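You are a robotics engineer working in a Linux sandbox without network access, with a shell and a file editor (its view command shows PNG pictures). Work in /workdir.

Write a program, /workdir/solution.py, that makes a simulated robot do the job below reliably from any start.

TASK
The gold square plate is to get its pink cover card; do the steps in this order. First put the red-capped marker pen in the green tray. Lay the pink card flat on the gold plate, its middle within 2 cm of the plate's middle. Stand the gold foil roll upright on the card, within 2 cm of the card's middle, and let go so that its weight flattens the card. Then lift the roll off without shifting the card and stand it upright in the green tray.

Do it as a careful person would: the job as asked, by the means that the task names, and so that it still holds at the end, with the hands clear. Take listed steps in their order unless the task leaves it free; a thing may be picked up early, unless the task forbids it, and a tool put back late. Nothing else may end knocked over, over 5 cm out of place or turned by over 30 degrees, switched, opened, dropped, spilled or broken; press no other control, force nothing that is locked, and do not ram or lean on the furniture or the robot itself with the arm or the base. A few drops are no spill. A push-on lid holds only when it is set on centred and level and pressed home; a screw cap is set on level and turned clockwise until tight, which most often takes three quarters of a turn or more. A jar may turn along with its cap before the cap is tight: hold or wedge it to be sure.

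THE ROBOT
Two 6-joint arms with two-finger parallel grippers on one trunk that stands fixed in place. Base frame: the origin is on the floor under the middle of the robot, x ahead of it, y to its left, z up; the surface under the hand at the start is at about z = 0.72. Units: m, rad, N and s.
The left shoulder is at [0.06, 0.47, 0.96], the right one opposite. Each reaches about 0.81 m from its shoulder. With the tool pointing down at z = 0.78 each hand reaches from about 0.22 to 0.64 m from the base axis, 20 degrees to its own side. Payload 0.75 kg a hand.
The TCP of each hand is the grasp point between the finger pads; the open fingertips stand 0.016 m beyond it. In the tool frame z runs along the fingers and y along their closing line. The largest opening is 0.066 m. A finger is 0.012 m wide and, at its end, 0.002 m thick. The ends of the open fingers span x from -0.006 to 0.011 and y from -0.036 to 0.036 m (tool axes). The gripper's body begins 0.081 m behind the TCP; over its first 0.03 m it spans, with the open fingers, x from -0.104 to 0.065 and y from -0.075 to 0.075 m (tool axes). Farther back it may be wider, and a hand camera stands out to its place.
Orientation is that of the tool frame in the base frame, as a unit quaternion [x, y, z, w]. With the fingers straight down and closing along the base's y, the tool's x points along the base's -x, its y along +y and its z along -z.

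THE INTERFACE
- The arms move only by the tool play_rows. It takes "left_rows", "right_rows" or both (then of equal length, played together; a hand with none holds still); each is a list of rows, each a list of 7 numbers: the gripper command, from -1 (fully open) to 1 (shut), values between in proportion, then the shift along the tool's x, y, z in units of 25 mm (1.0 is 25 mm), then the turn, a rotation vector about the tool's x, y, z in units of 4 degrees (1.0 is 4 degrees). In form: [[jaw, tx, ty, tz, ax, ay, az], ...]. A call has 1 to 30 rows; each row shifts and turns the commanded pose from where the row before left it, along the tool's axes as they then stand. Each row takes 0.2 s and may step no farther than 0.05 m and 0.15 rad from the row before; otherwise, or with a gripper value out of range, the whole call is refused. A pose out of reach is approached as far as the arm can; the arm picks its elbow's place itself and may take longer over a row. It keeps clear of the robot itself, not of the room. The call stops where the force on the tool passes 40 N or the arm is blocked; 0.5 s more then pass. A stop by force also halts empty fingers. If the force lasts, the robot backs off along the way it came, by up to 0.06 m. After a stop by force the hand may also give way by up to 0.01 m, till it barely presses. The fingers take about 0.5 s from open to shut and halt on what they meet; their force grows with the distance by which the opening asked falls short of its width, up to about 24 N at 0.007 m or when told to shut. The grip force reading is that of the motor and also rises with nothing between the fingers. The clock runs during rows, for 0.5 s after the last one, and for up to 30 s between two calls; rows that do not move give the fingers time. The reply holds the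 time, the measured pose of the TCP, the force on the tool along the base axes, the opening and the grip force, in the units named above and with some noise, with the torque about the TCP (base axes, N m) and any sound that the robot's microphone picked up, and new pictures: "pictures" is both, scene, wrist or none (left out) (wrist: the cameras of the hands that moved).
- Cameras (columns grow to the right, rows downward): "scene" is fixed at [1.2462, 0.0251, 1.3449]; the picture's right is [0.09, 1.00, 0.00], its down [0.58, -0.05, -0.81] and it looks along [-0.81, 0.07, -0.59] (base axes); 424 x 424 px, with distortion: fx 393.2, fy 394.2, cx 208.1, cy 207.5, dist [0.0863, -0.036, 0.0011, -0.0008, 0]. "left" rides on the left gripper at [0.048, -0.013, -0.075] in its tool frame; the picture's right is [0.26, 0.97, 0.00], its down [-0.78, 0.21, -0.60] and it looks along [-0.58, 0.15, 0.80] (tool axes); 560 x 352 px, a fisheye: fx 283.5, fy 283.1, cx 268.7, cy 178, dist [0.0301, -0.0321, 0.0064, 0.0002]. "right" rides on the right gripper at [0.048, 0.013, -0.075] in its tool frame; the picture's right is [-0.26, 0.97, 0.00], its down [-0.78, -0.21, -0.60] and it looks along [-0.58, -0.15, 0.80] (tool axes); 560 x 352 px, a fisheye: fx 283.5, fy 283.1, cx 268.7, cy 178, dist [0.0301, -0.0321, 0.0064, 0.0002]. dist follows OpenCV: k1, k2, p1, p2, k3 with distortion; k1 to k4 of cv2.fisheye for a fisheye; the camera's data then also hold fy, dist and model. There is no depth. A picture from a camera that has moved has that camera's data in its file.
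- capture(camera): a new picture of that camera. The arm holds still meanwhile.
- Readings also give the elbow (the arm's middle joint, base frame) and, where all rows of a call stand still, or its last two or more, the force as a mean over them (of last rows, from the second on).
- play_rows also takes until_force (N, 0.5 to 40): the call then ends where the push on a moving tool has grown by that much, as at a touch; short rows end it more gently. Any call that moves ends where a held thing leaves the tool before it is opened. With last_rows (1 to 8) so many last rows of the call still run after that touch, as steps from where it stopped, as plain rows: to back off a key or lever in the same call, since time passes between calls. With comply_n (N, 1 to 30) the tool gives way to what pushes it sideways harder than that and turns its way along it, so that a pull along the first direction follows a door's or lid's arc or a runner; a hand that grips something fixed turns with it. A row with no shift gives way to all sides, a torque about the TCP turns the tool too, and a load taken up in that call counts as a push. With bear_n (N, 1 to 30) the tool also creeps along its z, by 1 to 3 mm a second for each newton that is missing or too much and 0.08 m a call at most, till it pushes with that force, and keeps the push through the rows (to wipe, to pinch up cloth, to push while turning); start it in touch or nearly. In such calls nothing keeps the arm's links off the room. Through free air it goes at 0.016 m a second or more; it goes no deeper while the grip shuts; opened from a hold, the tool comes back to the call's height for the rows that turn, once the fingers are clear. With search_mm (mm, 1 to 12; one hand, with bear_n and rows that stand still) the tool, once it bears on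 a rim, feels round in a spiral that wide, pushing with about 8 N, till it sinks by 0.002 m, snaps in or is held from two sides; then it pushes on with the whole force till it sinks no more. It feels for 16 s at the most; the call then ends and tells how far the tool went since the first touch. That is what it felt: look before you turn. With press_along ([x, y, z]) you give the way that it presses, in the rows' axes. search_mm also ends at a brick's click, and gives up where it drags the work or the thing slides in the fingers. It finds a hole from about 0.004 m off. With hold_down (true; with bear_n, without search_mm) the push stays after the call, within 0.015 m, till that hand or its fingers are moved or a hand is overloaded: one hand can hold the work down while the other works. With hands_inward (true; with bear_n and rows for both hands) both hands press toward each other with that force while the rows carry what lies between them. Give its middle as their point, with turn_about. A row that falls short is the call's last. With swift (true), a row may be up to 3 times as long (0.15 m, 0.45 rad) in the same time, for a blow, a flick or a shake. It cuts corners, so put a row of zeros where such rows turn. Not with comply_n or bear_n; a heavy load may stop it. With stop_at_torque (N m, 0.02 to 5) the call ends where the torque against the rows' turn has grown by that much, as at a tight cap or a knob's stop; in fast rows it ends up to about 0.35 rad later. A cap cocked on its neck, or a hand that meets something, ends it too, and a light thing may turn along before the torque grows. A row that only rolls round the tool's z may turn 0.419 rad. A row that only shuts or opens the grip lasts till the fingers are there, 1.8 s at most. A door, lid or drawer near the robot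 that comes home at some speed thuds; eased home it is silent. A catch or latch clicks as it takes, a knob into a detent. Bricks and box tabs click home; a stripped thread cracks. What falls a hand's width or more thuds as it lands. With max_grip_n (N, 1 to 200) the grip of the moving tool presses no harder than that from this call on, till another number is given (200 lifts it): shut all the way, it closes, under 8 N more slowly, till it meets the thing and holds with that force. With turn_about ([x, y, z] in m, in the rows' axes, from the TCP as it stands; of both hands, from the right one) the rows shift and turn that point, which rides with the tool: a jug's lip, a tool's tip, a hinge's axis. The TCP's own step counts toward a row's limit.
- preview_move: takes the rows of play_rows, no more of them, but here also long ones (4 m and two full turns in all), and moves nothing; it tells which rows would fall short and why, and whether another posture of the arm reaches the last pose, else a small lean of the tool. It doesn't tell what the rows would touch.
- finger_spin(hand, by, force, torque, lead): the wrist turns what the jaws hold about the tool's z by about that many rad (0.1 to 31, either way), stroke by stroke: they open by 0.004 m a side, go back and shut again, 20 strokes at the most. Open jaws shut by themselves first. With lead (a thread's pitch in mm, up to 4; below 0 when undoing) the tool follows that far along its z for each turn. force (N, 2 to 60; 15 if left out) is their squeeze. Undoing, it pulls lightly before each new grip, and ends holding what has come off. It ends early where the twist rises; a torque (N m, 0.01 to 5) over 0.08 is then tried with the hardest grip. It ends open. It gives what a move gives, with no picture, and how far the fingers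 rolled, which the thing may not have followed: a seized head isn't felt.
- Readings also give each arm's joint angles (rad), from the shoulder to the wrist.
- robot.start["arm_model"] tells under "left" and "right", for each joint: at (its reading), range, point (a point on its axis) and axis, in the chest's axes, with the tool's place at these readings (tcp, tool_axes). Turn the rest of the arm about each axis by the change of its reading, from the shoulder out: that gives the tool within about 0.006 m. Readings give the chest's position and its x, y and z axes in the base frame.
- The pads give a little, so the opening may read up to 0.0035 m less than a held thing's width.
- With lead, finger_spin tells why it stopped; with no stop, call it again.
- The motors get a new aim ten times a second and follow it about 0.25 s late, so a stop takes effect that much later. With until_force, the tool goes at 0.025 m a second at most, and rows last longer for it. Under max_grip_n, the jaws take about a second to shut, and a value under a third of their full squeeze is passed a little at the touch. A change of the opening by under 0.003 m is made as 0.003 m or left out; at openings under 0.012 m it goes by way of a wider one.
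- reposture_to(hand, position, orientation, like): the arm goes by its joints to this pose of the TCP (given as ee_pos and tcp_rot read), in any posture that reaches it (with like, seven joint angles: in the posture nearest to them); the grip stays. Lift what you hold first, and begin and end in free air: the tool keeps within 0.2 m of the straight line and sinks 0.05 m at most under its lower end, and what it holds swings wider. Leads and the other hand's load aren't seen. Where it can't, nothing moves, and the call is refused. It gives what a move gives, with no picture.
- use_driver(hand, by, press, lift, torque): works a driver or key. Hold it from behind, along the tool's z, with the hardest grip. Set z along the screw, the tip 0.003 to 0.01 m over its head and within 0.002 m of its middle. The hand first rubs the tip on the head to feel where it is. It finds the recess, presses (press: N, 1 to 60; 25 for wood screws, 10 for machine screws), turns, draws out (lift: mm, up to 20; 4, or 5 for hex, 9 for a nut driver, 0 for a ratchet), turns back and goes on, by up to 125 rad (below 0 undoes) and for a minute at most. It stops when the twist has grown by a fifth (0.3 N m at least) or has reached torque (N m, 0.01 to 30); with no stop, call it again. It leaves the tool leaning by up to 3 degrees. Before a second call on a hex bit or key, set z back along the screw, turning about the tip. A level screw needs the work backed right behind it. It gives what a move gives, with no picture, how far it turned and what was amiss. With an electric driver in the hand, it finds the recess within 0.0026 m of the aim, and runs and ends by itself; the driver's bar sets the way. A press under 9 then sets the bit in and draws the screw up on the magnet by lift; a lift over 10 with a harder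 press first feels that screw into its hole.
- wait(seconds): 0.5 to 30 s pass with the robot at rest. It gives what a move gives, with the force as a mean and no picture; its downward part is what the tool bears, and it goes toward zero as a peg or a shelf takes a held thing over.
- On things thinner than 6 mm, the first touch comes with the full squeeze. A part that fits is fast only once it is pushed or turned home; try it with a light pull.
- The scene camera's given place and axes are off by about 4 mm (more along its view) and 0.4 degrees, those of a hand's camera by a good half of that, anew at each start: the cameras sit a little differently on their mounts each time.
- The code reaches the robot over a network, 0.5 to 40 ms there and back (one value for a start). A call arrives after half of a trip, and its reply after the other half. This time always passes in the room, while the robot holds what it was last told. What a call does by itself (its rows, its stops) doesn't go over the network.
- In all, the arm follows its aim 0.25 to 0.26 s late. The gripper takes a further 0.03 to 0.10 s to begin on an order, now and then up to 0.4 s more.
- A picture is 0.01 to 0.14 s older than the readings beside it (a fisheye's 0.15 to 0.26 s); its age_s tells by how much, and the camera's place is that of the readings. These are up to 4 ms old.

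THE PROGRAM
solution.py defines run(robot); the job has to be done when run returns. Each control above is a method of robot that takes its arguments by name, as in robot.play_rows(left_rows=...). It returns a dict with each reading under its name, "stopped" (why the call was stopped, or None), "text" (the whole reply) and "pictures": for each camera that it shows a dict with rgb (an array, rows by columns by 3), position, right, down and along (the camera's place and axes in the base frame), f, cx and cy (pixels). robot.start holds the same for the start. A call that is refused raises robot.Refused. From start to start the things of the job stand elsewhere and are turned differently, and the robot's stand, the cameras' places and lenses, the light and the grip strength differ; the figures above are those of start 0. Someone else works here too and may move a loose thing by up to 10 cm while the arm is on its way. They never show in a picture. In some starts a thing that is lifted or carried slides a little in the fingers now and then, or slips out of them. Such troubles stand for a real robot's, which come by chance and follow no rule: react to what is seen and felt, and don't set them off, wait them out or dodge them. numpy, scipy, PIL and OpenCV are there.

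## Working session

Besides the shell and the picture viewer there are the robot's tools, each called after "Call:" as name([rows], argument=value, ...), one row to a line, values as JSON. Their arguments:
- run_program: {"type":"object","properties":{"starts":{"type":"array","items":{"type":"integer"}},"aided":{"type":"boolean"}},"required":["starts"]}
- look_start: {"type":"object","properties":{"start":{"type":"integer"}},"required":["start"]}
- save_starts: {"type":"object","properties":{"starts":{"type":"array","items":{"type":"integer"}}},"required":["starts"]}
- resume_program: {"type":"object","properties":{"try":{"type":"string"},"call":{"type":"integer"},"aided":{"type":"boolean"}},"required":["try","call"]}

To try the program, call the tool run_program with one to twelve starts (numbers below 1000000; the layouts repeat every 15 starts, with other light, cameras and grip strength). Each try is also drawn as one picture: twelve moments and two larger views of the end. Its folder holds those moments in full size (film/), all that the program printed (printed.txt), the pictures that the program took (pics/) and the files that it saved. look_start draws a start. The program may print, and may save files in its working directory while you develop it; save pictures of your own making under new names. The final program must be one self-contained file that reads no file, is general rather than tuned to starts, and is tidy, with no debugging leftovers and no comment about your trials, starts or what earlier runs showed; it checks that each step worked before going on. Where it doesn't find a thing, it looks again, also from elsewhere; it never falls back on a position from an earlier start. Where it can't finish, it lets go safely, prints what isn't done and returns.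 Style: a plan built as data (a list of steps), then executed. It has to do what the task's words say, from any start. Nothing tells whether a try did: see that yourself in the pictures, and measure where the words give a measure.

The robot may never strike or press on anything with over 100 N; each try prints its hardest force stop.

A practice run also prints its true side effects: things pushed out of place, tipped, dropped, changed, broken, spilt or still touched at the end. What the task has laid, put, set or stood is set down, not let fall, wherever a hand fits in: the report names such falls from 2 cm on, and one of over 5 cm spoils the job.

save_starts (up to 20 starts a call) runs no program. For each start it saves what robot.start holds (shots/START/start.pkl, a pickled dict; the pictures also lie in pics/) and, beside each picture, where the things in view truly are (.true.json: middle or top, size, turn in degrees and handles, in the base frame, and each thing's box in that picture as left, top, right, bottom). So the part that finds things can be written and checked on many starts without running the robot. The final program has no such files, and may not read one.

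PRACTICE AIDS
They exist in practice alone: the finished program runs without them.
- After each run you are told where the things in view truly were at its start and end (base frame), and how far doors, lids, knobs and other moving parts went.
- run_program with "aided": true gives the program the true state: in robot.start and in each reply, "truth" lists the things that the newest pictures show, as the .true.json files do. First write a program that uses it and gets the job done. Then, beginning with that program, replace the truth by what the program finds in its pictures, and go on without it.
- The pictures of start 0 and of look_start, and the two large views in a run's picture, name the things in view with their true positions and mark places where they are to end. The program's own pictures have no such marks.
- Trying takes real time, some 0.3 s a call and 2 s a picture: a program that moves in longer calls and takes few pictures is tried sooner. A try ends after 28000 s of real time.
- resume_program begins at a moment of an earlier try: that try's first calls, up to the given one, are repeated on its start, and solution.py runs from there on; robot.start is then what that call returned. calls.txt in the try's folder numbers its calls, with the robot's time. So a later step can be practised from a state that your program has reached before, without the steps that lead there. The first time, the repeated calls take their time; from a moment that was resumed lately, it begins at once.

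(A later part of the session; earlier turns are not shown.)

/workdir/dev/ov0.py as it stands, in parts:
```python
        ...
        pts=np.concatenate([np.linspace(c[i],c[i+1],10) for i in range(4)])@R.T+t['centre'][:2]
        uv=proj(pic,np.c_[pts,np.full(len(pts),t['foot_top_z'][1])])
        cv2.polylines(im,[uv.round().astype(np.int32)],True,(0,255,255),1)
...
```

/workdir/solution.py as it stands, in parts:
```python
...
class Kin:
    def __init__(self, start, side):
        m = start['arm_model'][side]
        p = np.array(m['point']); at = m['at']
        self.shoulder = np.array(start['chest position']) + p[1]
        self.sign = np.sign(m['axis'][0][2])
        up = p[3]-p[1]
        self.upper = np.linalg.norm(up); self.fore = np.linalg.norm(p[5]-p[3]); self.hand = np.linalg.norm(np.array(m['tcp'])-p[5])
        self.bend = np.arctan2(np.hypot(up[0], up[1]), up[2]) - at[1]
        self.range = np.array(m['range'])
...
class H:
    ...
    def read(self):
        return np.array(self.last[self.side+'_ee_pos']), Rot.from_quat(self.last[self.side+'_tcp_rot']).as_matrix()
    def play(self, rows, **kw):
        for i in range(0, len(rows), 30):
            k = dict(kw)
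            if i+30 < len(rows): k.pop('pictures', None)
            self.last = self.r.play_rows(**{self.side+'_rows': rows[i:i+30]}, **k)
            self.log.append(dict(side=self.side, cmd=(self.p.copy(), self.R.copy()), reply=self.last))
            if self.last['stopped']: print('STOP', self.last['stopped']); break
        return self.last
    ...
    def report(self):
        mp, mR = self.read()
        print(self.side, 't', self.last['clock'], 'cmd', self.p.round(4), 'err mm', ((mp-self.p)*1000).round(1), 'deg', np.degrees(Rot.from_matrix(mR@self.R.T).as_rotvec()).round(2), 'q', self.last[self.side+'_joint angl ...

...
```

```bash
cd /workdir; cat > dev/arm1.py <<'E'
import numpy as np, pickle
from scipy.spatial.transform import Rotation as Rot
np.set_printoptions(linewidth=200, suppress=True)
UP = np.array([0,0,1.0]); deg = np.radians
def rot_y(a):
    c, s = np.cos(a), np.sin(a)
    return np.array([[c, 0, s], [0, 1, 0], [-s, 0, c]])
def rot_z(a):
    c, s = np.cos(a), np.sin(a)
    return np.array([[c, -s, 0], [s, c, 0], [0, 0, 1]])
def tool_rot(heading, dip, roll=0.0):
    return rot_z(heading) @ rot_y(np.pi/2 + dip) @ rot_z(roll)
def flat(a): return np.array([np.cos(a), np.sin(a), 0])
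LOG = []
class Arm:
    def __init__(self, robot, side):
        self.robot, self.side = robot, side
        start = robot.start
        m = start['arm_model'][side]
        p = np.array(m['point']); at = m['at']
        self.shoulder = np.array(start['chest position']) + p[1]
        self.sign = np.sign(m['axis'][0][2])
        up = p[3]-p[1]
        self.upper = np.linalg.norm(up); self.fore = np.linalg.norm(p[5]-p[3]); self.hand = np.linalg.norm(np.array(m['tcp'])-p[5])
        self.bend = np.arctan2(np.hypot(up[0], up[1]), up[2]) - at[1]
        self.range = np.array(m['range'])
        self.jaw = -1.0
        self.take(start)
        self.aim = self.q.copy()
        self.lo = np.array([-4,-10,0,-10,-5,-4,-3])*1e-3
        self.hi = np.array([2,30,0,10,5,8,3])*1e-3
    def take(self, reply):
        self.last = reply
        self.p = np.array(reply[self.side+'_ee_pos'])
        self.q = np.array(reply[self.side+'_joint angles'])
        self.R = Rot.from_quat(reply[self.side+'_tcp_rot']).as_matrix()
    def fk(self, q):
        s = self.sign
        R1 = rot_z(s*q[0])
        e = self.shoulder + R1 @ rot_y(q[1]+self.bend)[:,2]*self.upper
        R4 = R1 @ rot_y(q[1]+q[3])
        w = e + R4[:,2]*self.fore
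        R = R4 @ rot_z(s*q[4]) @ rot_y(q[5]) @ rot_z(s*q[6])
        return w + R[:,2]*self.hand, R
    def ik(self, p, R, k):
        s = self.sign
        w = p - R[:,2]*self.hand - self.shoulder
        a = np.arctan2(w[1], w[0]); r = np.hypot(w[0], w[1]); d = np.hypot(r, w[2])
        c = (self.upper**2 + d*d - self.fore**2)/(2*self.upper*d)
        if abs(c) > 1: return None
        u = np.arctan2(r, w[2]) - np.arccos(c)
        f = np.arctan2(r - self.upper*np.sin(u), w[2] - self.upper*np.cos(u))
        M = (rot_z(a) @ rot_y(f)).T @ R
        q6 = k*np.arccos(np.clip(M[2,2], -1, 1))
        a5 = np.arctan2(k*M[1,2], k*M[0,2]); a7 = np.arctan2(k*M[2,1], -k*M[2,0])
        return np.array([s*a, u-self.bend, 0, f-u+self.bend, s*a5, q6, s*a7])
    def call(self, name, **kw):
        r = getattr(self.robot, name)(**kw)
        self.take(r)
        LOG.append(dict(side=self.side, aim=self.aim.copy(), reply=r))
        if r['stopped']: print('STOP', r['stopped'])
        return r
    def follow(self, path, jaws=None, **kw):
        lag = self.q - self.aim; prev = self.q
        p0, R0 = self.fk(self.aim); rows = []; way = np.zeros(7)
        for i, q in enumerate(path):
            dq = q - prev; prev = q
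            way = np.where(way*dq > 0, way+dq, np.where(np.abs(dq) > 1e-4, dq, way))
            lag = np.clip(lag - 12*dq, self.lo, self.hi)
            aim = q - lag
            p1, R1 = self.fk(aim)
            if jaws is not None: self.jaw = jaws[i]
            rows.append([float(v) for v in (self.jaw, *(R0.T@(p1-p0)/0.025), *(np.degrees(Rot.from_matrix(R0.T@R1).as_rotvec())/4))])
            p0, R0 = p1, R1
        self.aim = aim; q0 = self.q
        for i in range(0, len(rows), 30):
            k = dict(kw)
            if i+30 < len(rows): k.pop('pictures', None)
            r = self.call('play_rows', **{self.side+'_rows': rows[i:i+30]}, **k)
        lag = self.q - self.aim
        self.lo = np.where((way > 0.01) & (np.abs(lag-self.lo) < 0.02), (self.lo+lag)/2, self.lo)
        self.hi = np.where((way < -0.01) & (np.abs(lag-self.hi) < 0.02), (self.hi+lag)/2, self.hi)
        return r
    def line(self, p, R, step=0.02, turn=0.08, tag='', **kw):
        p = np.array(p, float)
        rv = Rot.from_matrix(self.R.T @ R).as_rotvec()
        n = int(max(1, np.ceil(np.linalg.norm(p-self.p)/step), np.ceil(np.linalg.norm(rv)/turn)))
        path = [self.ik(self.p+(p-self.p)*t, self.R@Rot.from_rotvec(rv*t).as_matrix(), np.sign(self.q[5])) for t in np.arange(1,n+1)/n]
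        r = self.follow(path+path[-1:], **kw)
        self.report(p, R, tag)
        return r
    def jump(self, p, R, k, tag=''):
        q = self.ik(np.array(p), R, k); self.aim = q
        t = self.last['clock']
        self.call('reposture_to', hand=self.side, position=[float(v) for v in p], orientation=[float(v) for v in Rot.from_matrix(R).as_quat()], like=[float(v) for v in q])
        self.report(p, R, tag+' jump')
    def grip(self, jaw, n=4, **kw):
        jaws = np.linspace(self.jaw, jaw, n+1)[1:]; self.jaw = jaw
        r = self.call('play_rows', **{self.side+'_rows': [[float(j),0,0,0,0,0,0] for j in [*jaws, jaw, jaw]]}, **kw)
        self.report(*self.fk(self.aim), 'grip')
        return r
    def snap(self, cams):
        for c in cams:
            r = self.robot.capture(camera=c); LOG.append(dict(side=self.side, aim=self.aim.copy(), reply={**self.last, **r}))
    def report(self, p, R, tag):
        r = self.last; s = self.side
        print(f"{len(LOG):3d} {r['clock']:5.1f} {tag:12s}", np.round(p,3), 'err', ((self.p-p)*1000).round(1), np.degrees(Rot.from_matrix(self.R@R.T).as_rotvec()).round(1), 'q', self.q.round(2), 'lag', ((self.q-self.aim)*1000).round(0)[[0,1,3,4,5,6]], 'F', r[s+'_ft_force'], 'w', r[s+'_width'], r[s+'_gripper_force'])
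        for t in r.get('truth') or []:
            if t['name'] in ('lot card','foil roll','marker pen'): print('          ', t['name'], t['centre'], t['yaw'], t['tilt'], t['foot_top_z'])
E
cat dev/arm1.py > solution.py; cat >> solution.py <<'E'

def run(robot):
    try: work(robot)
    finally: pickle.dump(dict(start=robot.start, log=LOG), open('log.pkl','wb'))
def work(robot):
    T = {t['name']: t for t in robot.start['truth']}
    L = Arm(robot, 'left')
    card = np.array(T['lot card']['centre']); plate = np.array(T['blanking plate']['centre'])
    h = deg(T['lot card']['yaw']-180)
    R = tool_rot(h, deg(10), deg(-90))
    g = card - 0.053*flat(h) + 0.012*UP
    L.jump(g - 0.06*flat(h) + 0.10*UP, R, -1); print(L.last['text'])
    L.snap(['scene','left'])
    L.line(g - 0.06*flat(h) + 0.03*UP, R, pictures='both')
    L.line(g - 0.05*flat(h), R, pictures='both')
    L.line(g, R, step=0.008, pictures='both')
    L.grip(0.4, pictures='both')
    L.grip(1, pictures='both')
    L.line(g + 0.05*UP, R, step=0.01, pictures='both')
    h2 = np.arctan2(*(plate-L.shoulder)[1::-1]) - deg(20); dip = deg(28)
    R2 = tool_rot(h2, dip, deg(-90))
    z = 0.72 + 0.116*np.sin(dip)
    g2 = plate + (0.0635 - 0.116*np.cos(dip))*flat(h2); g2[2] = z
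    L.line(g2 + 0.12*UP, R2, pictures='both')
    L.line(g2 + 0.02*UP, R2, pictures='both')
    L.line(g2, R2, step=0.005, pictures='both')
    L.grip(0.5, pictures='both')
    L.grip(0, pictures='both')
    L.grip(-0.5, pictures='both')
    L.grip(-1, pictures='both')
    L.line(g2 - 0.015*flat(h2), R2, step=0.005, pictures='both')
    L.line(g2 - 0.04*flat(h2), R2, step=0.005, pictures='both')
    L.line(g2 - 0.05*flat(h2)+0.15*UP, R2, pictures='both')
    roll = np.array(T['foil roll']['centre'])
    h = np.arctan2(*(roll-L.shoulder)[1::-1]); R = tool_rot(h, deg(65))
    g = roll + 0.02*UP
    L.jump(g - 0.08*flat(h) + 0.12*UP, R, 1)
    L.snap(['scene','left'])
    L.line(g - 0.06*flat(h) + 0.05*UP, R, pictures='both')
    L.line(g - 0.055*flat(h) + 0.01*UP, R, pictures='both')
    L.line(g, R, step=0.008, pictures='both')
    L.grip(1, pictures='both')
    L.line(g + 0.05*UP, R, step=0.01, pictures='both')
    L.line(g, R, step=0.01, pictures='both')
    L.grip(-1, pictures='both')
E
```

```text
(no output)
```

Call:
run_program(starts=[1], aided=true)

```text
start 1: the program ran to its end; ended at 53 s after 29 calls; force stops 0; side effects: none; picture: runs/006_start1/film.png
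truly, at the start (base frame, m): marker pen middle [0.362, 0.117, 0.729], turned -68.0 degrees; tray middle [0.471, -0.122, 0.737], turned -7.0 degrees; lot card middle [0.638, 0.27, 0.804], turned 158.0 degrees; blanking plate middle [0.488, 0.234, 0.724], turned -63.0 degrees; foil roll middle [0.638, 0.27, 0.761], turned 158.0 degrees; dusty plate middle [0.674, 0.15, 0.724], turned 180.0 degrees
truly, at the end (base frame, m): marker pen middle [0.362, 0.117, 0.729], turned -68.0 degrees; tray middle [0.471, -0.122, 0.737], turned -7.0 degrees; lot card middle [0.493, 0.236, 0.73], turned 132.0 degrees; blanking plate middle [0.481, 0.241, 0.724], turned -64.0 degrees; foil roll middle [0.712, 0.274, 0.761], turned 157.0 degrees; dusty plate middle [0.674, 0.15, 0.724], turned 180.0 degrees
] w 0.066 0.0
           marker pen [0.362, 0.117, 0.729] -68.0 0 [0.72, 0.738]
           lot card [0.493, 0.236, 0.73] 132.0 0 [0.729, 0.731]
           foil roll [0.712, 0.274, 0.761] 157.0 0 [0.72, 0.803]
 24  43.5              [0.586 0.288 0.791] err [ 0.1  0.2 -1.9] [ 0.2 -0.2  0. ] q [ 0.33  0.68  0.    1.55 -0.01  0.47  0.  ] lag [-4.  7.  9. -2.  5. -0.] F [-8.6, 4.3, 5.0] w 0.066 0.1
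           marker pen [0.362, 0.117, 0.729] -68.0 0 [0.72, 0.738]
           lot card [0.493, 0.236, 0.73] 132.0 0 [0.729, 0.731]
           foil roll [0.712, 0.274, 0.761] 157.0 0 [0.72, 0.803]
 25  45.6              [0.638 0.27  0.781] err [-0.7  1.7 -3.9] [0.2 0.3 0.2] q [ 0.33  0.87  0.    1.23 -0.    0.62  0.  ] lag [ 4. 12.  6. -6.  6.  5.] F [-19.0, 4.7, 3.5] w 0.066 0.0
           marker pen [0.362, 0.117, 0.729] -68.0 0 [0.72, 0.738]
           lot card [0.493, 0.236, 0.73] 132.0 0 [0.729, 0.731]
           foil roll [0.712, 0.274, 0.761] 157.0 0 [0.72, 0.803]
 26  47.6 grip         [0.643 0.271 0.787] err [-4.5 -0.1 -9.4] [ 0.4  0.9 -0.1] q [ 0.33  0.87  0.    1.23  0.    0.61 -0.  ] lag [ 2. 12.  6. -1.  1.  0.] F [-8.3, 2.4, 4.3] w 0.0 25.2
           marker pen [0.362, 0.117, 0.729] -68.0 0 [0.72, 0.738]
           lot card [0.493, 0.236, 0.73] 132.0 0 [0.729, 0.731]
           foil roll [0.712, 0.274, 0.761] 157.0 0 [0.72, 0.803]
 27  49.5              [0.638 0.27  0.831] err [ -3.9   0.8 -14.9] [0.4 1.3 0.1] q [ 0.34  0.8   0.    1.22 -0.    0.72  0.01] lag [-2. 52. 11.  2.  2.  2.] F [-2.1, 1.0, -7.3] w 0.0 25.3
           marker pen [0.362, 0.117, 0.729] -68.0 0 [0.72, 0.738]
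           lot card [0.493, 0.236, 0.73] 132.0 0 [0.729, 0.731]
           foil roll [0.712, 0.274, 0.761] 157.0 0 [0.72, 0.803]
 28  51.1              [0.638 0.27  0.781] err [-1.6  2.7 -1.2] [-0.1  0.1  0.1] q [ 0.33  0.86  0.    1.24  0.    0.61 -0.  ] lag [ 2.  3. 10. -0. -2. -2.] F [0.9, -1.9, 5.6] w 0.0 25.7
           marker pen [0.362, 0.117, 0.729] -68.0 0 [0.72, 0.738]
           lot card [0.493, 0.236, 0.73] 132.0 0 [0.729, 0.731]
           foil roll [0.712, 0.274, 0.761] 157.0 0 [0.72, 0.803]
 29  53.0 grip         [0.64  0.272 0.785] err [-4.4  0.7 -7.5] [0.1 0.8 0.1] q [ 0.33  0.86  0.    1.24  0.    0.61 -0.  ] lag [ 0.  7. 10.  2. -3.  1.] F [1.6, -1.5, 3.0] w 0.066 0.1
           marker pen [0.362, 0.117, 0.729] -68.0 0 [0.72, 0.738]
           lot card [0.493, 0.236, 0.73] 132.0 0 [0.729, 0.731]
           foil roll [0.712, 0.274, 0.761] 157.0 0 [0.72, 0.803]
```

```bash
cd /workdir; d=$(ls -d runs/* | tail -1); echo $d; grep -v "marker pen" $d/printed.txt | cut -c1-230
```

```text
runs/006_start1
  1   3.4  jump        [0.533 0.312 0.916] err [-0.3 -1.1 -2.2] [ 0.5  0.5 -0.3] q [ 0.28  0.38  0.    2.29 -0.13 -0.91  1.63] lag [ 0. -0. -4. -7. 14.  0.] F [3.8, -2.4, 6.9] w 0.066 0.0
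           lot card [0.638, 0.27, 0.804] 158.0 0 [0.803, 0.805]
           foil roll [0.638, 0.27, 0.761] 158.0 0 [0.72, 0.803]
clock: 3.4
left_ee_pos: [0.5329, 0.3112, 0.9138]
left_tcp_rot: [-0.428, 0.64, -0.529, 0.357]
left_ft_force: [3.8, -2.4, 6.9]
left_moment: [0.08, 0.34, 0.15]
left_width: 0.066
left_gripper_force: 0.0
left_joint angles: [0.281, 0.375, 0.0, 2.288, -0.134, -0.911, 1.63]
left_elbow: [0.2188, 0.424, 1.2171]
right_ee_pos: [0.3521, -0.0311, 0.969]
right_tcp_rot: [-0.001, 1.0, -0.006, -0.003]
right_ft_force: [0.8, 0.2, 0.6]
right_moment: [-0.03, -0.06, -0.01]
right_width: 0.066
right_gripper_force: 0.0
right_joint angles: [0.983, 0.656, 0.0, 0.892, 0.0, 1.609, 0.981]
right_elbow: [0.1879, -0.2779, 1.1611]
chest position: [0.0002, -0.0001, 0.9602]
chest axes: [[1.0, 0.0, 0.0], [0.0, 1.0, 0.0], [0.0, 0.0, 1.0]]
  4   5.0              [0.533 0.312 0.846] err [-1.7  0.5 -6.3] [ 0.1  1.  -0. ] q [ 0.28  0.63  0.    2.25 -0.11 -1.12  1.61] lag [ 2. -1. 10. -6. 16.  8.] F [-7.0, 1.5, 9.8] w 0.066 0.0
           lot card [0.638, 0.27, 0.804] 158.0 0 [0.803, 0.805]
           foil roll [0.638, 0.27, 0.761] 158.0 0 [0.72, 0.803]
  5   6.1              [0.543 0.309 0.816] err [-1.6  0.  -3.6] [-0.   0.5  0.2] q [ 0.29  0.74  0.    2.18 -0.1  -1.17  1.6 ] lag [-0.  0. 11.  2. 11.  5.] F [-5.8, 3.1, 9.7] w 0.066 0.1
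           lot card [0.638, 0.27, 0.804] 158.0 0 [0.803, 0.805]
           foil roll [0.638, 0.27, 0.761] 158.0 0 [0.72, 0.803]
  6   8.2              [0.589 0.29  0.816] err [-1.9 -0.3 -5.6] [ 0.2  0.7 -0.2] q [ 0.3   0.79  0.    1.99 -0.1  -1.02  1.61] lag [-4.  5. 10. -4.  0. -1.] F [-10.3, 2.9, 7.4] w 0.066 0.0
           lot card [0.638, 0.27, 0.804] 158.0 0 [0.803, 0.805]
           foil roll [0.638, 0.27, 0.761] 158.0 0 [0.72, 0.803]
  7  10.2 grip         [0.591 0.287 0.817] err [-3.7  3.  -6.5] [0.3 0.9 0.1] q [ 0.3   0.79  0.    1.99 -0.1  -1.02  1.61] lag [-4.  5. 10. -2.  0. -1.] F [-7.1, 4.3, 8.1] w 0.02 0.0
           lot card [0.638, 0.27, 0.804] 158.0 0 [0.803, 0.805]
           foil roll [0.638, 0.27, 0.761] 158.0 0 [0.72, 0.803]
  8  18.1 grip         [0.591 0.287 0.817] err [-3.4  1.8 -6.1] [-0.1  0.8  0.2] q [ 0.3   0.79  0.    1.99 -0.1  -1.03  1.61] lag [ 0.  7.  8.  3. -1.  3.] F [-6.1, 2.3, 8.1] w 0.0053 3.7
           lot card [0.638, 0.27, 0.805] 159.0 2 [0.801, 0.809]
           foil roll [0.638, 0.27, 0.761] 158.0 0 [0.72, 0.803]
  9  20.0              [0.589 0.29  0.866] err [-3.3  0.3 -9. ] [ 0.5  1.4 -0.1] q [ 0.3   0.64  0.    2.04 -0.11 -0.91  1.62] lag [ 4. 39. -4.  3. 10. -1.] F [9.2, -3.6, -12.7] w 0.0013 33.1
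           lot card [0.635, 0.272, 0.839] 158.0 13 [0.822, 0.856]
           foil roll [0.638, 0.27, 0.761] 158.0 0 [0.72, 0.803]
 10  22.1              [0.462 0.263 0.894] err [-2.4 -0.4 -0.8] [ 0.3  0.2 -0.1] q [ 0.26  0.24  0.    2.32 -0.97 -0.65  2.12] lag [ 5. 32. -3.  2.  7. -2.] F [10.6, -2.2, -9.7] w 0.0013 33.3
           lot card [0.498, 0.235, 0.862] 133.0 30 [0.828, 0.895]
           foil roll [0.638, 0.27, 0.761] 158.0 0 [0.72, 0.803]
 11  23.9              [0.462 0.263 0.794] err [-0.3  0.1  0.3] [ 0.1  0.  -0. ] q [ 0.25  0.58  0.    2.29 -0.72 -0.87  1.77] lag [ 2. -1. 12. -9. 12.  7.] F [-7.1, 1.9, 9.4] w 0.0013 33.4
           lot card [0.497, 0.233, 0.763] 132.0 30 [0.73, 0.797]
           foil roll [0.638, 0.27, 0.761] 158.0 0 [0.72, 0.803]
 12  25.6              [0.462 0.263 0.774] err [ 2.7 -2.1  5.4] [-0.4 -1.2  0. ] q [ 0.26  0.65  0.    2.26 -0.68 -0.92  1.72] lag [ 0. -7.  9.  0.  1. -3.] F [-5.0, 1.5, 10.6] w 0.0015 33.3
           lot card [0.501, 0.23, 0.751] 132.0 26 [0.721, 0.78]
           foil roll [0.638, 0.27, 0.761] 158.0 0 [0.72, 0.803]
 13  27.3 grip         [0.467 0.261 0.779] err [-3.8  1.1 -3.3] [ 0.3  0.8 -0.1] q [ 0.26  0.66  0.    2.26 -0.68 -0.91  1.72] lag [ 0.  0.  9. -2.  6.  3.] F [-7.2, 2.3, 7.0] w 0.0163 0.1
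           lot card [0.501, 0.23, 0.745] 133.0 22 [0.718, 0.772]
           foil roll [0.638, 0.27, 0.761] 158.0 0 [0.72, 0.803]
 14  29.2 grip         [0.467 0.261 0.779] err [-5.4  0.3 -4.7] [ 0.2  0.9 -0.2] q [ 0.26  0.66  0.    2.26 -0.69 -0.92  1.72] lag [ 0.  5.  7. -7.  1.  4.] F [-7.4, 0.8, 9.9] w 0.0333 0.0
           lot card [0.5, 0.229, 0.74] 133.0 17 [0.719, 0.762]
           foil roll [0.638, 0.27, 0.761] 158.0 0 [0.72, 0.803]
 15  31.0 grip         [0.467 0.261 0.779] err [-5.   0.4 -4.3] [ 0.1  0.9 -0.2] q [ 0.26  0.66  0.    2.26 -0.69 -0.92  1.72] lag [ 0.  5.  7. -7. -1.  4.] F [-4.9, -0.3, 7.7] w 0.0493 0.0
           lot card [0.5, 0.23, 0.737] 133.0 11 [0.722, 0.752]
           foil roll [0.638, 0.27, 0.761] 158.0 0 [0.72, 0.803]
 16  32.9 grip         [0.467 0.261 0.779] err [-3.5  1.7 -4.7] [0.2 0.9 0.3] q [ 0.26  0.66  0.    2.26 -0.68 -0.92  1.72] lag [0. 5. 7. 2. 3. 1.] F [-1.8, 0.1, 5.6] w 0.066 0.1
           lot card [0.501, 0.23, 0.733] 132.0 5 [0.726, 0.741]
           foil roll [0.638, 0.27, 0.761] 158.0 0 [0.72, 0.803]
 17  34.4              [0.453 0.275 0.774] err [-1.3 -0.7  0.5] [ 0.  -0.1 -0.4] q [ 0.22  0.65  0.    2.31 -0.71 -0.94  1.7 ] lag [ 3. 32. -4. -5.  5.  1.] F [5.4, -2.8, -13.1] w 0.066 0.1
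           lot card [0.493, 0.237, 0.733] 131.0 4 [0.726, 0.739]
           foil roll [0.638, 0.27, 0.761] 158.0 0 [0.72, 0.803]
 18  36.1              [0.436 0.293 0.774] err [ 0.2  0.2 -0.2] [-0.3  0.2  0.3] q [ 0.17  0.64  0.    2.38 -0.73 -0.99  1.67] lag [ 5. 33. -4.  4.  6.  5.] F [7.4, -3.5, -12.2] w 0.066 0.1
           lot card [0.493, 0.236, 0.73] 132.0 0 [0.729, 0.731]
           foil roll [0.638, 0.27, 0.761] 158.0 0 [0.72, 0.803]
 19  38.5              [0.43  0.301 0.924] err [-1.6 -0.6  2.2] [-0.2 -0.4 -0.1] q [ 0.14  0.04  0.    2.45 -1.16 -0.68  2.25] lag [ 6. 24. 15.  8.  2. -9.] F [0.1, -0.3, -10.1] w 0.066 0.2
           lot card [0.493, 0.236, 0.73] 132.0 0 [0.729, 0.731]
           foil roll [0.638, 0.27, 0.761] 158.0 0 [0.72, 0.803]
 20  40.9  jump        [0.562 0.296 0.901] err [-3.1  3.7 -7.5] [0.3 0.7 0.3] q [ 0.33  0.42  0.    1.61  0.    0.69 -0.  ] lag [-5.  6. 14. -0. -4. -2.] F [-14.4, 5.3, -0.8] w 0.066 0.2
           lot card [0.493, 0.236, 0.73] 132.0 0 [0.729, 0.731]
           foil roll [0.638, 0.27, 0.761] 158.0 0 [0.72, 0.803]
 23  42.4              [0.581 0.29  0.831] err [-0.7 -0.2 -5.1] [ 0.   0.8 -0. ] q [ 0.33  0.6   0.    1.55  0.01  0.56 -0.01] lag [-5. 10.  3.  6. 16. -9.] F [-12.7, 4.7, 2.8] w 0.066 0.0
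           lot card [0.493, 0.236, 0.73] 132.0 0 [0.729, 0.731]
           foil roll [0.712, 0.274, 0.761] 157.0 0 [0.72, 0.803]
 24  43.5              [0.586 0.288 0.791] err [ 0.1  0.2 -1.9] [ 0.2 -0.2  0. ] q [ 0.33  0.68  0.    1.55 -0.01  0.47  0.  ] lag [-4.  7.  9. -2.  5. -0.] F [-8.6, 4.3, 5.0] w 0.066 0.1
           lot card [0.493, 0.236, 0.73] 132.0 0 [0.729, 0.731]
           foil roll [0.712, 0.274, 0.761] 157.0 0 [0.72, 0.803]
 25  45.6              [0.638 0.27  0.781] err [-0.7  1.7 -3.9] [0.2 0.3 0.2] q [ 0.33  0.87  0.    1.23 -0.    0.62  0.  ] lag [ 4. 12.  6. -6.  6.  5.] F [-19.0, 4.7, 3.5] w 0.066 0.0
           lot card [0.493, 0.236, 0.73] 132.0 0 [0.729, 0.731]
           foil roll [0.712, 0.274, 0.761] 157.0 0 [0.72, 0.803]
 26  47.6 grip         [0.643 0.271 0.787] err [-4.5 -0.1 -9.4] [ 0.4  0.9 -0.1] q [ 0.33  0.87  0.    1.23  0.    0.61 -0.  ] lag [ 2. 12.  6. -1.  1.  0.] F [-8.3, 2.4, 4.3] w 0.0 25.2
           lot card [0.493, 0.236, 0.73] 132.0 0 [0.729, 0.731]
           foil roll [0.712, 0.274, 0.761] 157.0 0 [0.72, 0.803]
 27  49.5              [0.638 0.27  0.831] err [ -3.9   0.8 -14.9] [0.4 1.3 0.1] q [ 0.34  0.8   0.    1.22 -0.    0.72  0.01] lag [-2. 52. 11.  2.  2.  2.] F [-2.1, 1.0, -7.3] w 0.0 25.3
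           lot card [0.493, 0.236, 0.73] 132.0 0 [0.729, 0.731]
           foil roll [0.712, 0.274, 0.761] 157.0 0 [0.72, 0.803]
 28  51.1              [0.638 0.27  0.781] err [-1.6  2.7 -1.2] [-0.1  0.1  0.1] q [ 0.33  0.86  0.    1.24  0.    0.61 -0.  ] lag [ 2.  3. 10. -0. -2. -2.] F [0.9, -1.9, 5.6] w 0.0 25.7
           lot card [0.493, 0.236, 0.73] 132.0 0 [0.729, 0.731]
           foil roll [0.712, 0.274, 0.761] 157.0 0 [0.72, 0.803]
 29  53.0 grip         [0.64  0.272 0.785] err [-4.4  0.7 -7.5] [0.1 0.8 0.1] q [ 0.33  0.86  0.    1.24  0.    0.61 -0.  ] lag [ 0.  7. 10.  2. -3.  1.] F [1.6, -1.5, 3.0] w 0.066 0.1
           lot card [0.493, 0.236, 0.73] 132.0 0 [0.729, 0.731]
           foil roll [0.712, 0.274, 0.761] 157.0 0 [0.72, 0.803]
```

```bash
cd /workdir; ls runs dev; cat > dev/mont.py <<'E'
import pickle, sys, numpy as np, cv2
from PIL import Image
def montage(run, idx, out, cams=('left','right','scene'), per=2):
    D=pickle.load(open(f'{run}/log.pkl','rb'))
    tiles=[]
    for i in idx:
        pics=D['log'][i-1]['reply'].get('pictures') or {}
        t=np.zeros((352,560+352,3),np.uint8)
        for c,p in pics.items():
            if c=='scene': t[:,560:]=cv2.resize(p['rgb'][72:,36:388],(352,352))
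            else: t[:,:560]=p['rgb']
        cv2.putText(t,str(i),(5,20),0,0.7,(255,255,0),2); tiles.append(t)
    while len(tiles)%per: tiles.append(tiles[0]*0)
    Image.fromarray(np.vstack([np.hstack(tiles[i:i+per]) for i in range(0,len(tiles),per)])).save(out)
if __name__=='__main__':
    montage(sys.argv[1],[int(a) for a in sys.argv[3:]],sys.argv[2])
E
python3 dev/mont.py runs/006_start1 pics/m_a.png 4 5 6 8 9 10 11 12; python3 dev/mont.py runs/006_start1 pics/m_b.png 14 16 17 18 19 23 24 26
```

```text
dev:
arm1.py
kin0.py
ov0.py
tools_show.py

runs:
002_start0
005_start0
006_start1
```

View /workdir/pics/m_a.png

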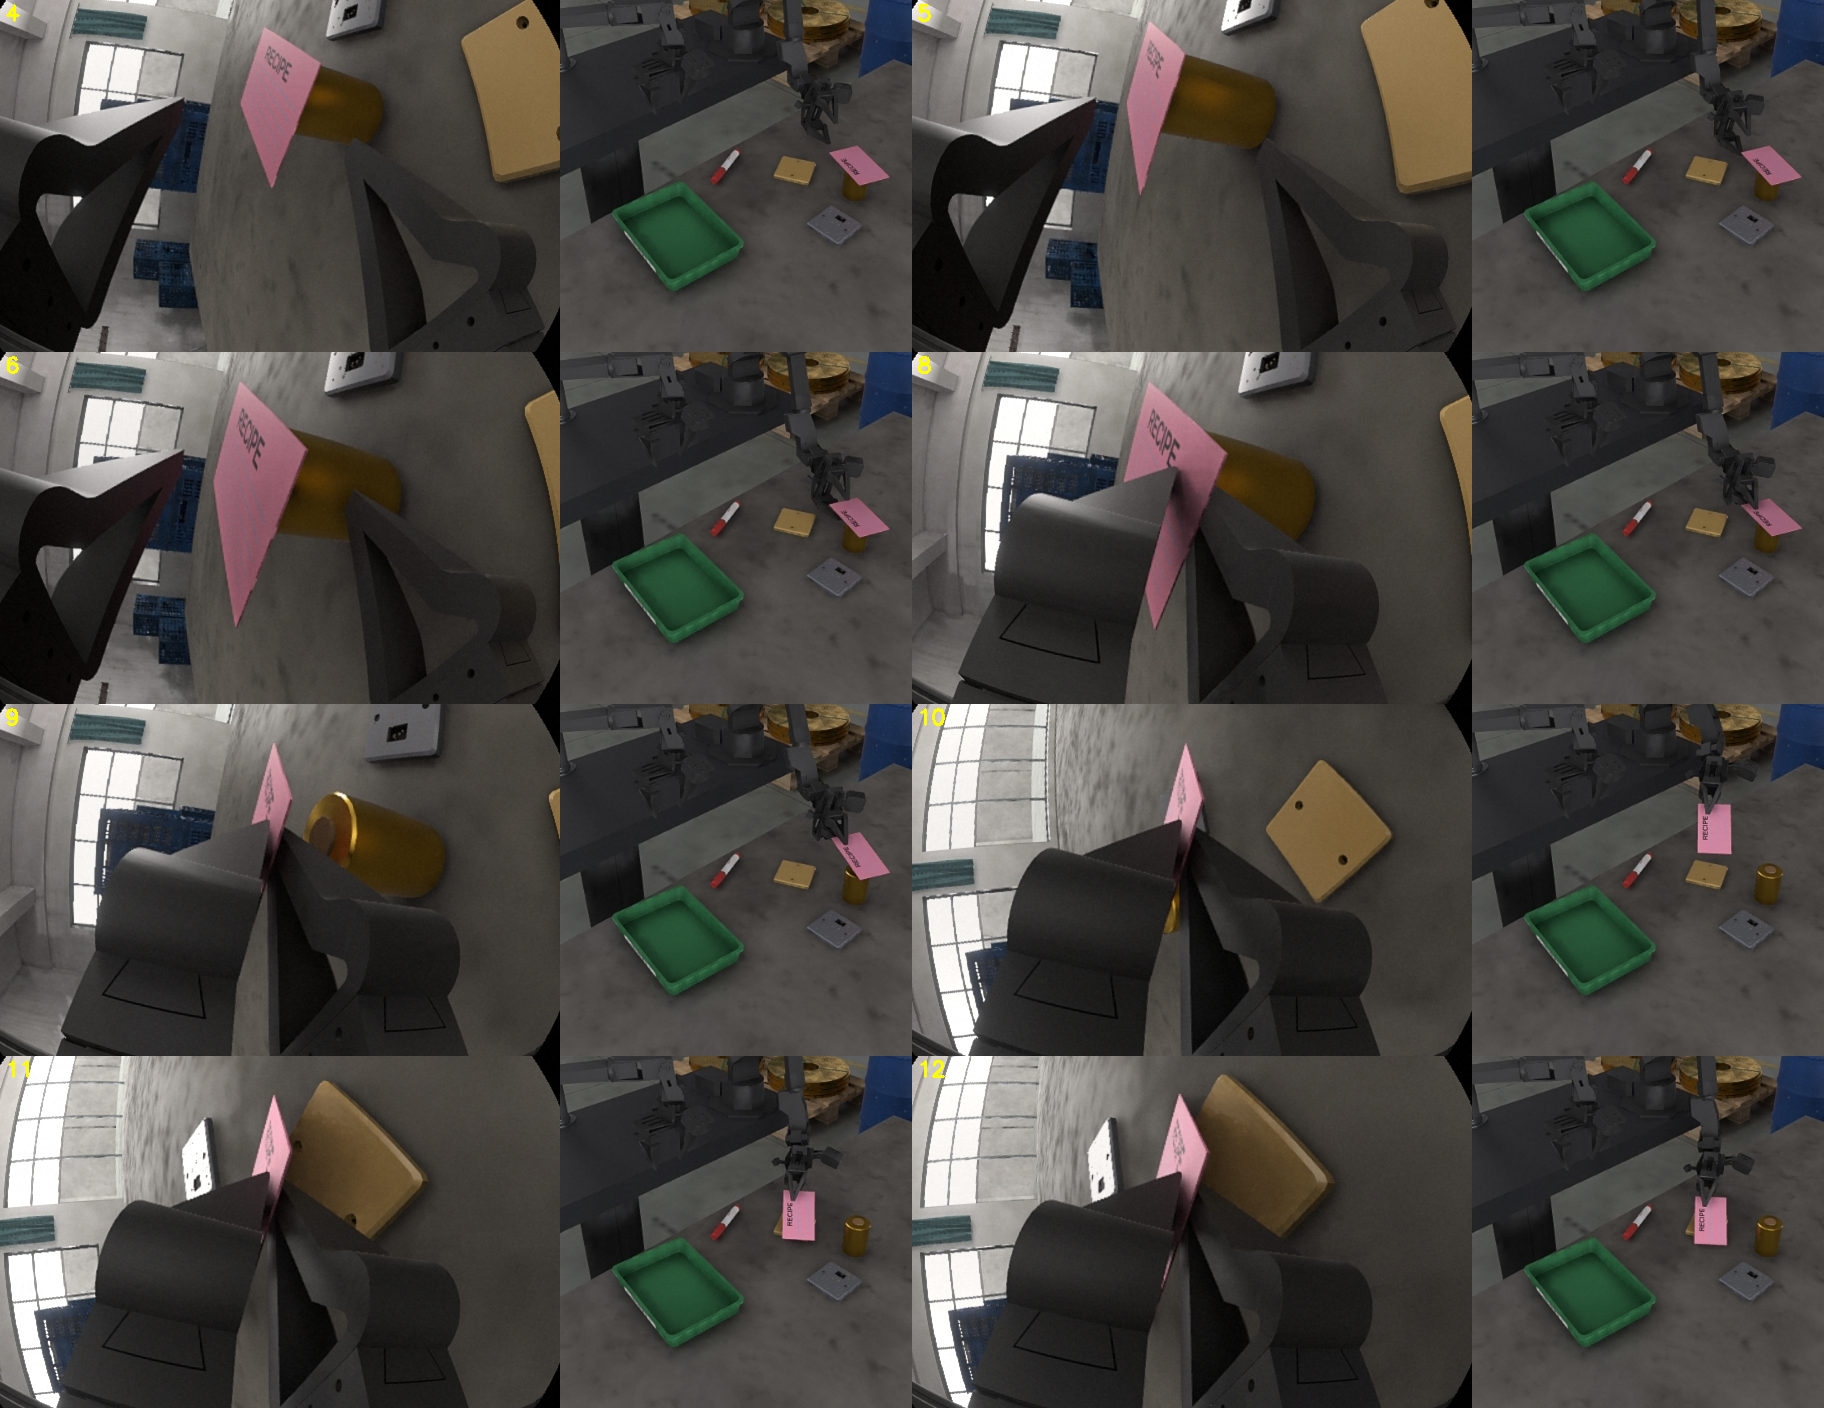

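View /workdir/pics/m_b.png

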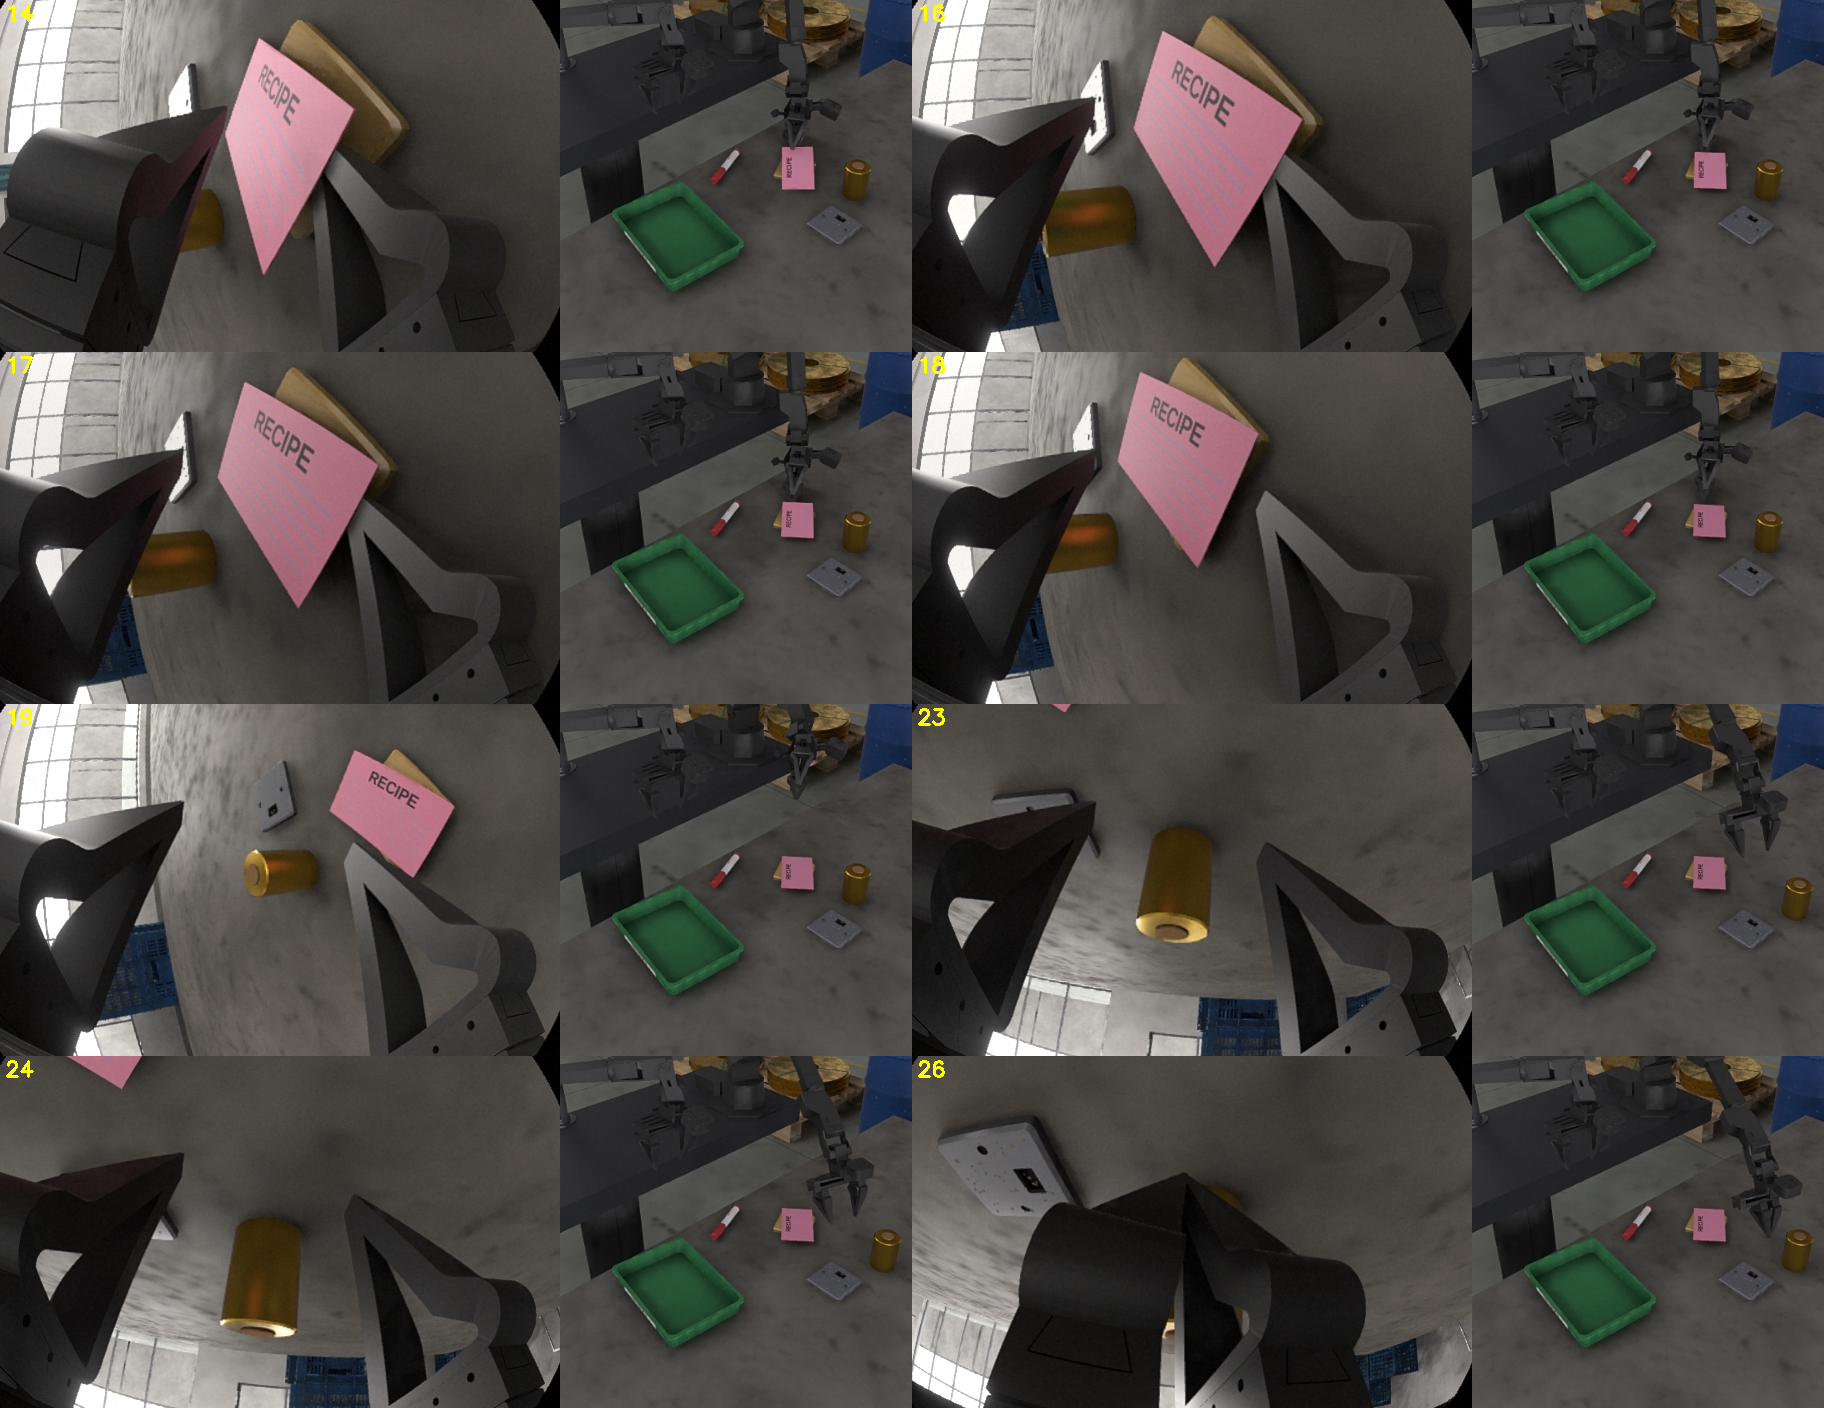

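```bash
cd /workdir; python3 - <<'E'
import pickle
D=pickle.load(open('runs/006_start1/log.pkl','rb'))
for i,e in enumerate(D['log'],1):
    r=e['reply']
    t={x['name']:x for x in r.get('truth') or []}
    extra=[l for l in r['text'].split('\n') if not l.split(':')[0].split(' ')[0].startswith(('left_','right_','clock','chest'))]
    print(i, t.get('blanking plate',{}).get('centre'), t.get('blanking plate',{}).get('yaw'), t.get('blanking plate',{}).get('tilt'), extra)
print(D['log'][7]['reply'].keys())
print(D['log'][7]['reply']['text'])
E
```

```text
1 [0.488, 0.234, 0.724] -63.0 0 []
2 [0.488, 0.234, 0.724] -63.0 0 ['taken']
3 [0.488, 0.234, 0.724] -63.0 0 ['taken']
4 [0.488, 0.234, 0.724] -63.0 0 ["left joints allow a turn about the tool's z of: [4.538, -1.396]"]
5 [0.488, 0.234, 0.724] -63.0 0 ["left joints allow a turn about the tool's z of: [4.538, -1.396]"]
6 [0.488, 0.234, 0.724] -63.0 0 ["left joints allow a turn about the tool's z of: [4.538, -1.396]"]
7 [0.488, 0.234, 0.724] -63.0 0 ["left joints allow a turn about the tool's z of: [4.538, -1.396]"]
8 [0.488, 0.234, 0.724] -63.0 0 ["left joints allow a turn about the tool's z of: [4.538, -1.396]"]
9 [0.488, 0.234, 0.724] -63.0 0 ["left joints allow a turn about the tool's z of: [4.538, -1.396]"]
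10 [0.488, 0.234, 0.724] -63.0 0 ["left joints allow a turn about the tool's z of: [5.061, -0.873]"]
11 [0.488, 0.234, 0.724] -63.0 0 ["left joints allow a turn about the tool's z of: [4.712, -1.222]"]
12 [0.488, 0.234, 0.724] -63.0 0 ["left joints allow a turn about the tool's z of: [4.712, -1.222]"]
13 [0.488, 0.234, 0.724] -63.0 0 ["left joints allow a turn about the tool's z of: [4.712, -1.222]"]
14 [0.488, 0.234, 0.724] -63.0 0 ["left joints allow a turn about the tool's z of: [4.712, -1.222]"]
15 [0.488, 0.234, 0.724] -63.0 0 ["left joints allow a turn about the tool's z of: [4.712, -1.222]"]
16 [0.488, 0.234, 0.724] -63.0 0 ["left joints allow a turn about the tool's z of: [4.712, -1.222]"]
17 [0.481, 0.241, 0.724] -64.0 0 ["left joints allow a turn about the tool's z of: [4.712, -1.222]"]
18 [0.481, 0.241, 0.724] -64.0 0 ["left joints allow a turn about the tool's z of: [4.712, -1.396]"]
19 [0.481, 0.241, 0.724] -64.0 0 ["left joints allow a turn about the tool's z of: [5.236, -0.698]"]
20 [0.481, 0.241, 0.724] -64.0 0 []
21 [0.481, 0.241, 0.724] -64.0 0 ['taken']
22 [0.481, 0.241, 0.724] -64.0 0 ['taken']
23 [0.481, 0.241, 0.724] -64.0 0 ["left joints allow a turn about the tool's z of: [2.967, -2.967]"]
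24 [0.481, 0.241, 0.724] -64.0 0 ["left joints allow a turn about the tool's z of: [2.967, -2.967]"]
25 [0.481, 0.241, 0.724] -64.0 0 ["left joints allow a turn about the tool's z of: [2.967, -2.967]"]
26 [0.481, 0.241, 0.724] -64.0 0 ["left joints allow a turn about the tool's z of: [2.967, -2.967]"]
27 [0.481, 0.241, 0.724] -64.0 0 ["left joints allow a turn about the tool's z of: [2.967, -2.967]"]
28 [0.481, 0.241, 0.724] -64.0 0 ["left joints allow a turn about the tool's z of: [2.967, -2.967]"]
29 [0.481, 0.241, 0.724] -64.0 0 ["left joints allow a turn about the tool's z of: [2.967, -2.967]"]
dict_keys(['stopped', 'text', 'clock', 'left_ee_pos', 'left_tcp_rot', 'left_ft_force', 'left_mean force', 'left_moment', 'left_width', 'left_gripper_force', 'left_joint angles', 'left_elbow', 'right_ee_pos', 'right_tcp_rot', 'right_ft_force', 'right_mean force', 'right_moment', 'right_width', 'right_gripper_force', 'right_joint angles', 'right_elbow', "left joints allow a turn about the tool's z of", 'chest position', 'chest axes', 'truth', 'pictures'])
clock: 18.1
left_ee_pos: [0.5874, 0.2887, 0.8108]
left_tcp_rot: [-0.432, 0.636, -0.532, 0.355]
left_ft_force: [-6.1, 2.3, 8.1]
left_mean force: [-7.19, 3.19, 8.15]
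left_moment: [0.13, 0.17, -0.09]
left_width: 0.0053
left_gripper_force: 3.7
left_joint angles: [0.302, 0.794, 0.0, 1.986, -0.096, -1.026, 1.613]
left_elbow: [0.3038, 0.394, 1.128]
right_ee_pos: [0.3521, -0.0311, 0.969]
right_tcp_rot: [-0.001, 1.0, -0.006, -0.003]
right_ft_force: [-0.3, 0.6, -0.2]
right_mean force: [0.12, 0.13, -0.22]
right_moment: [-0.04, -0.05, -0.01]
right_width: 0.066
right_gripper_force: 0.1
right_joint angles: [0.983, 0.656, 0.0, 0.892, 0.0, 1.609, 0.981]
right_elbow: [0.1879, -0.2779, 1.1611]
left joints allow a turn about the tool's z of: [4.538, -1.396]
chest position: [0.0002, -0.0001, 0.9602]
chest axes: [[1.0, 0.0, 0.0001], [0.0, 1.0, 0.0], [-0.0001, 0.0, 1.0]]
```

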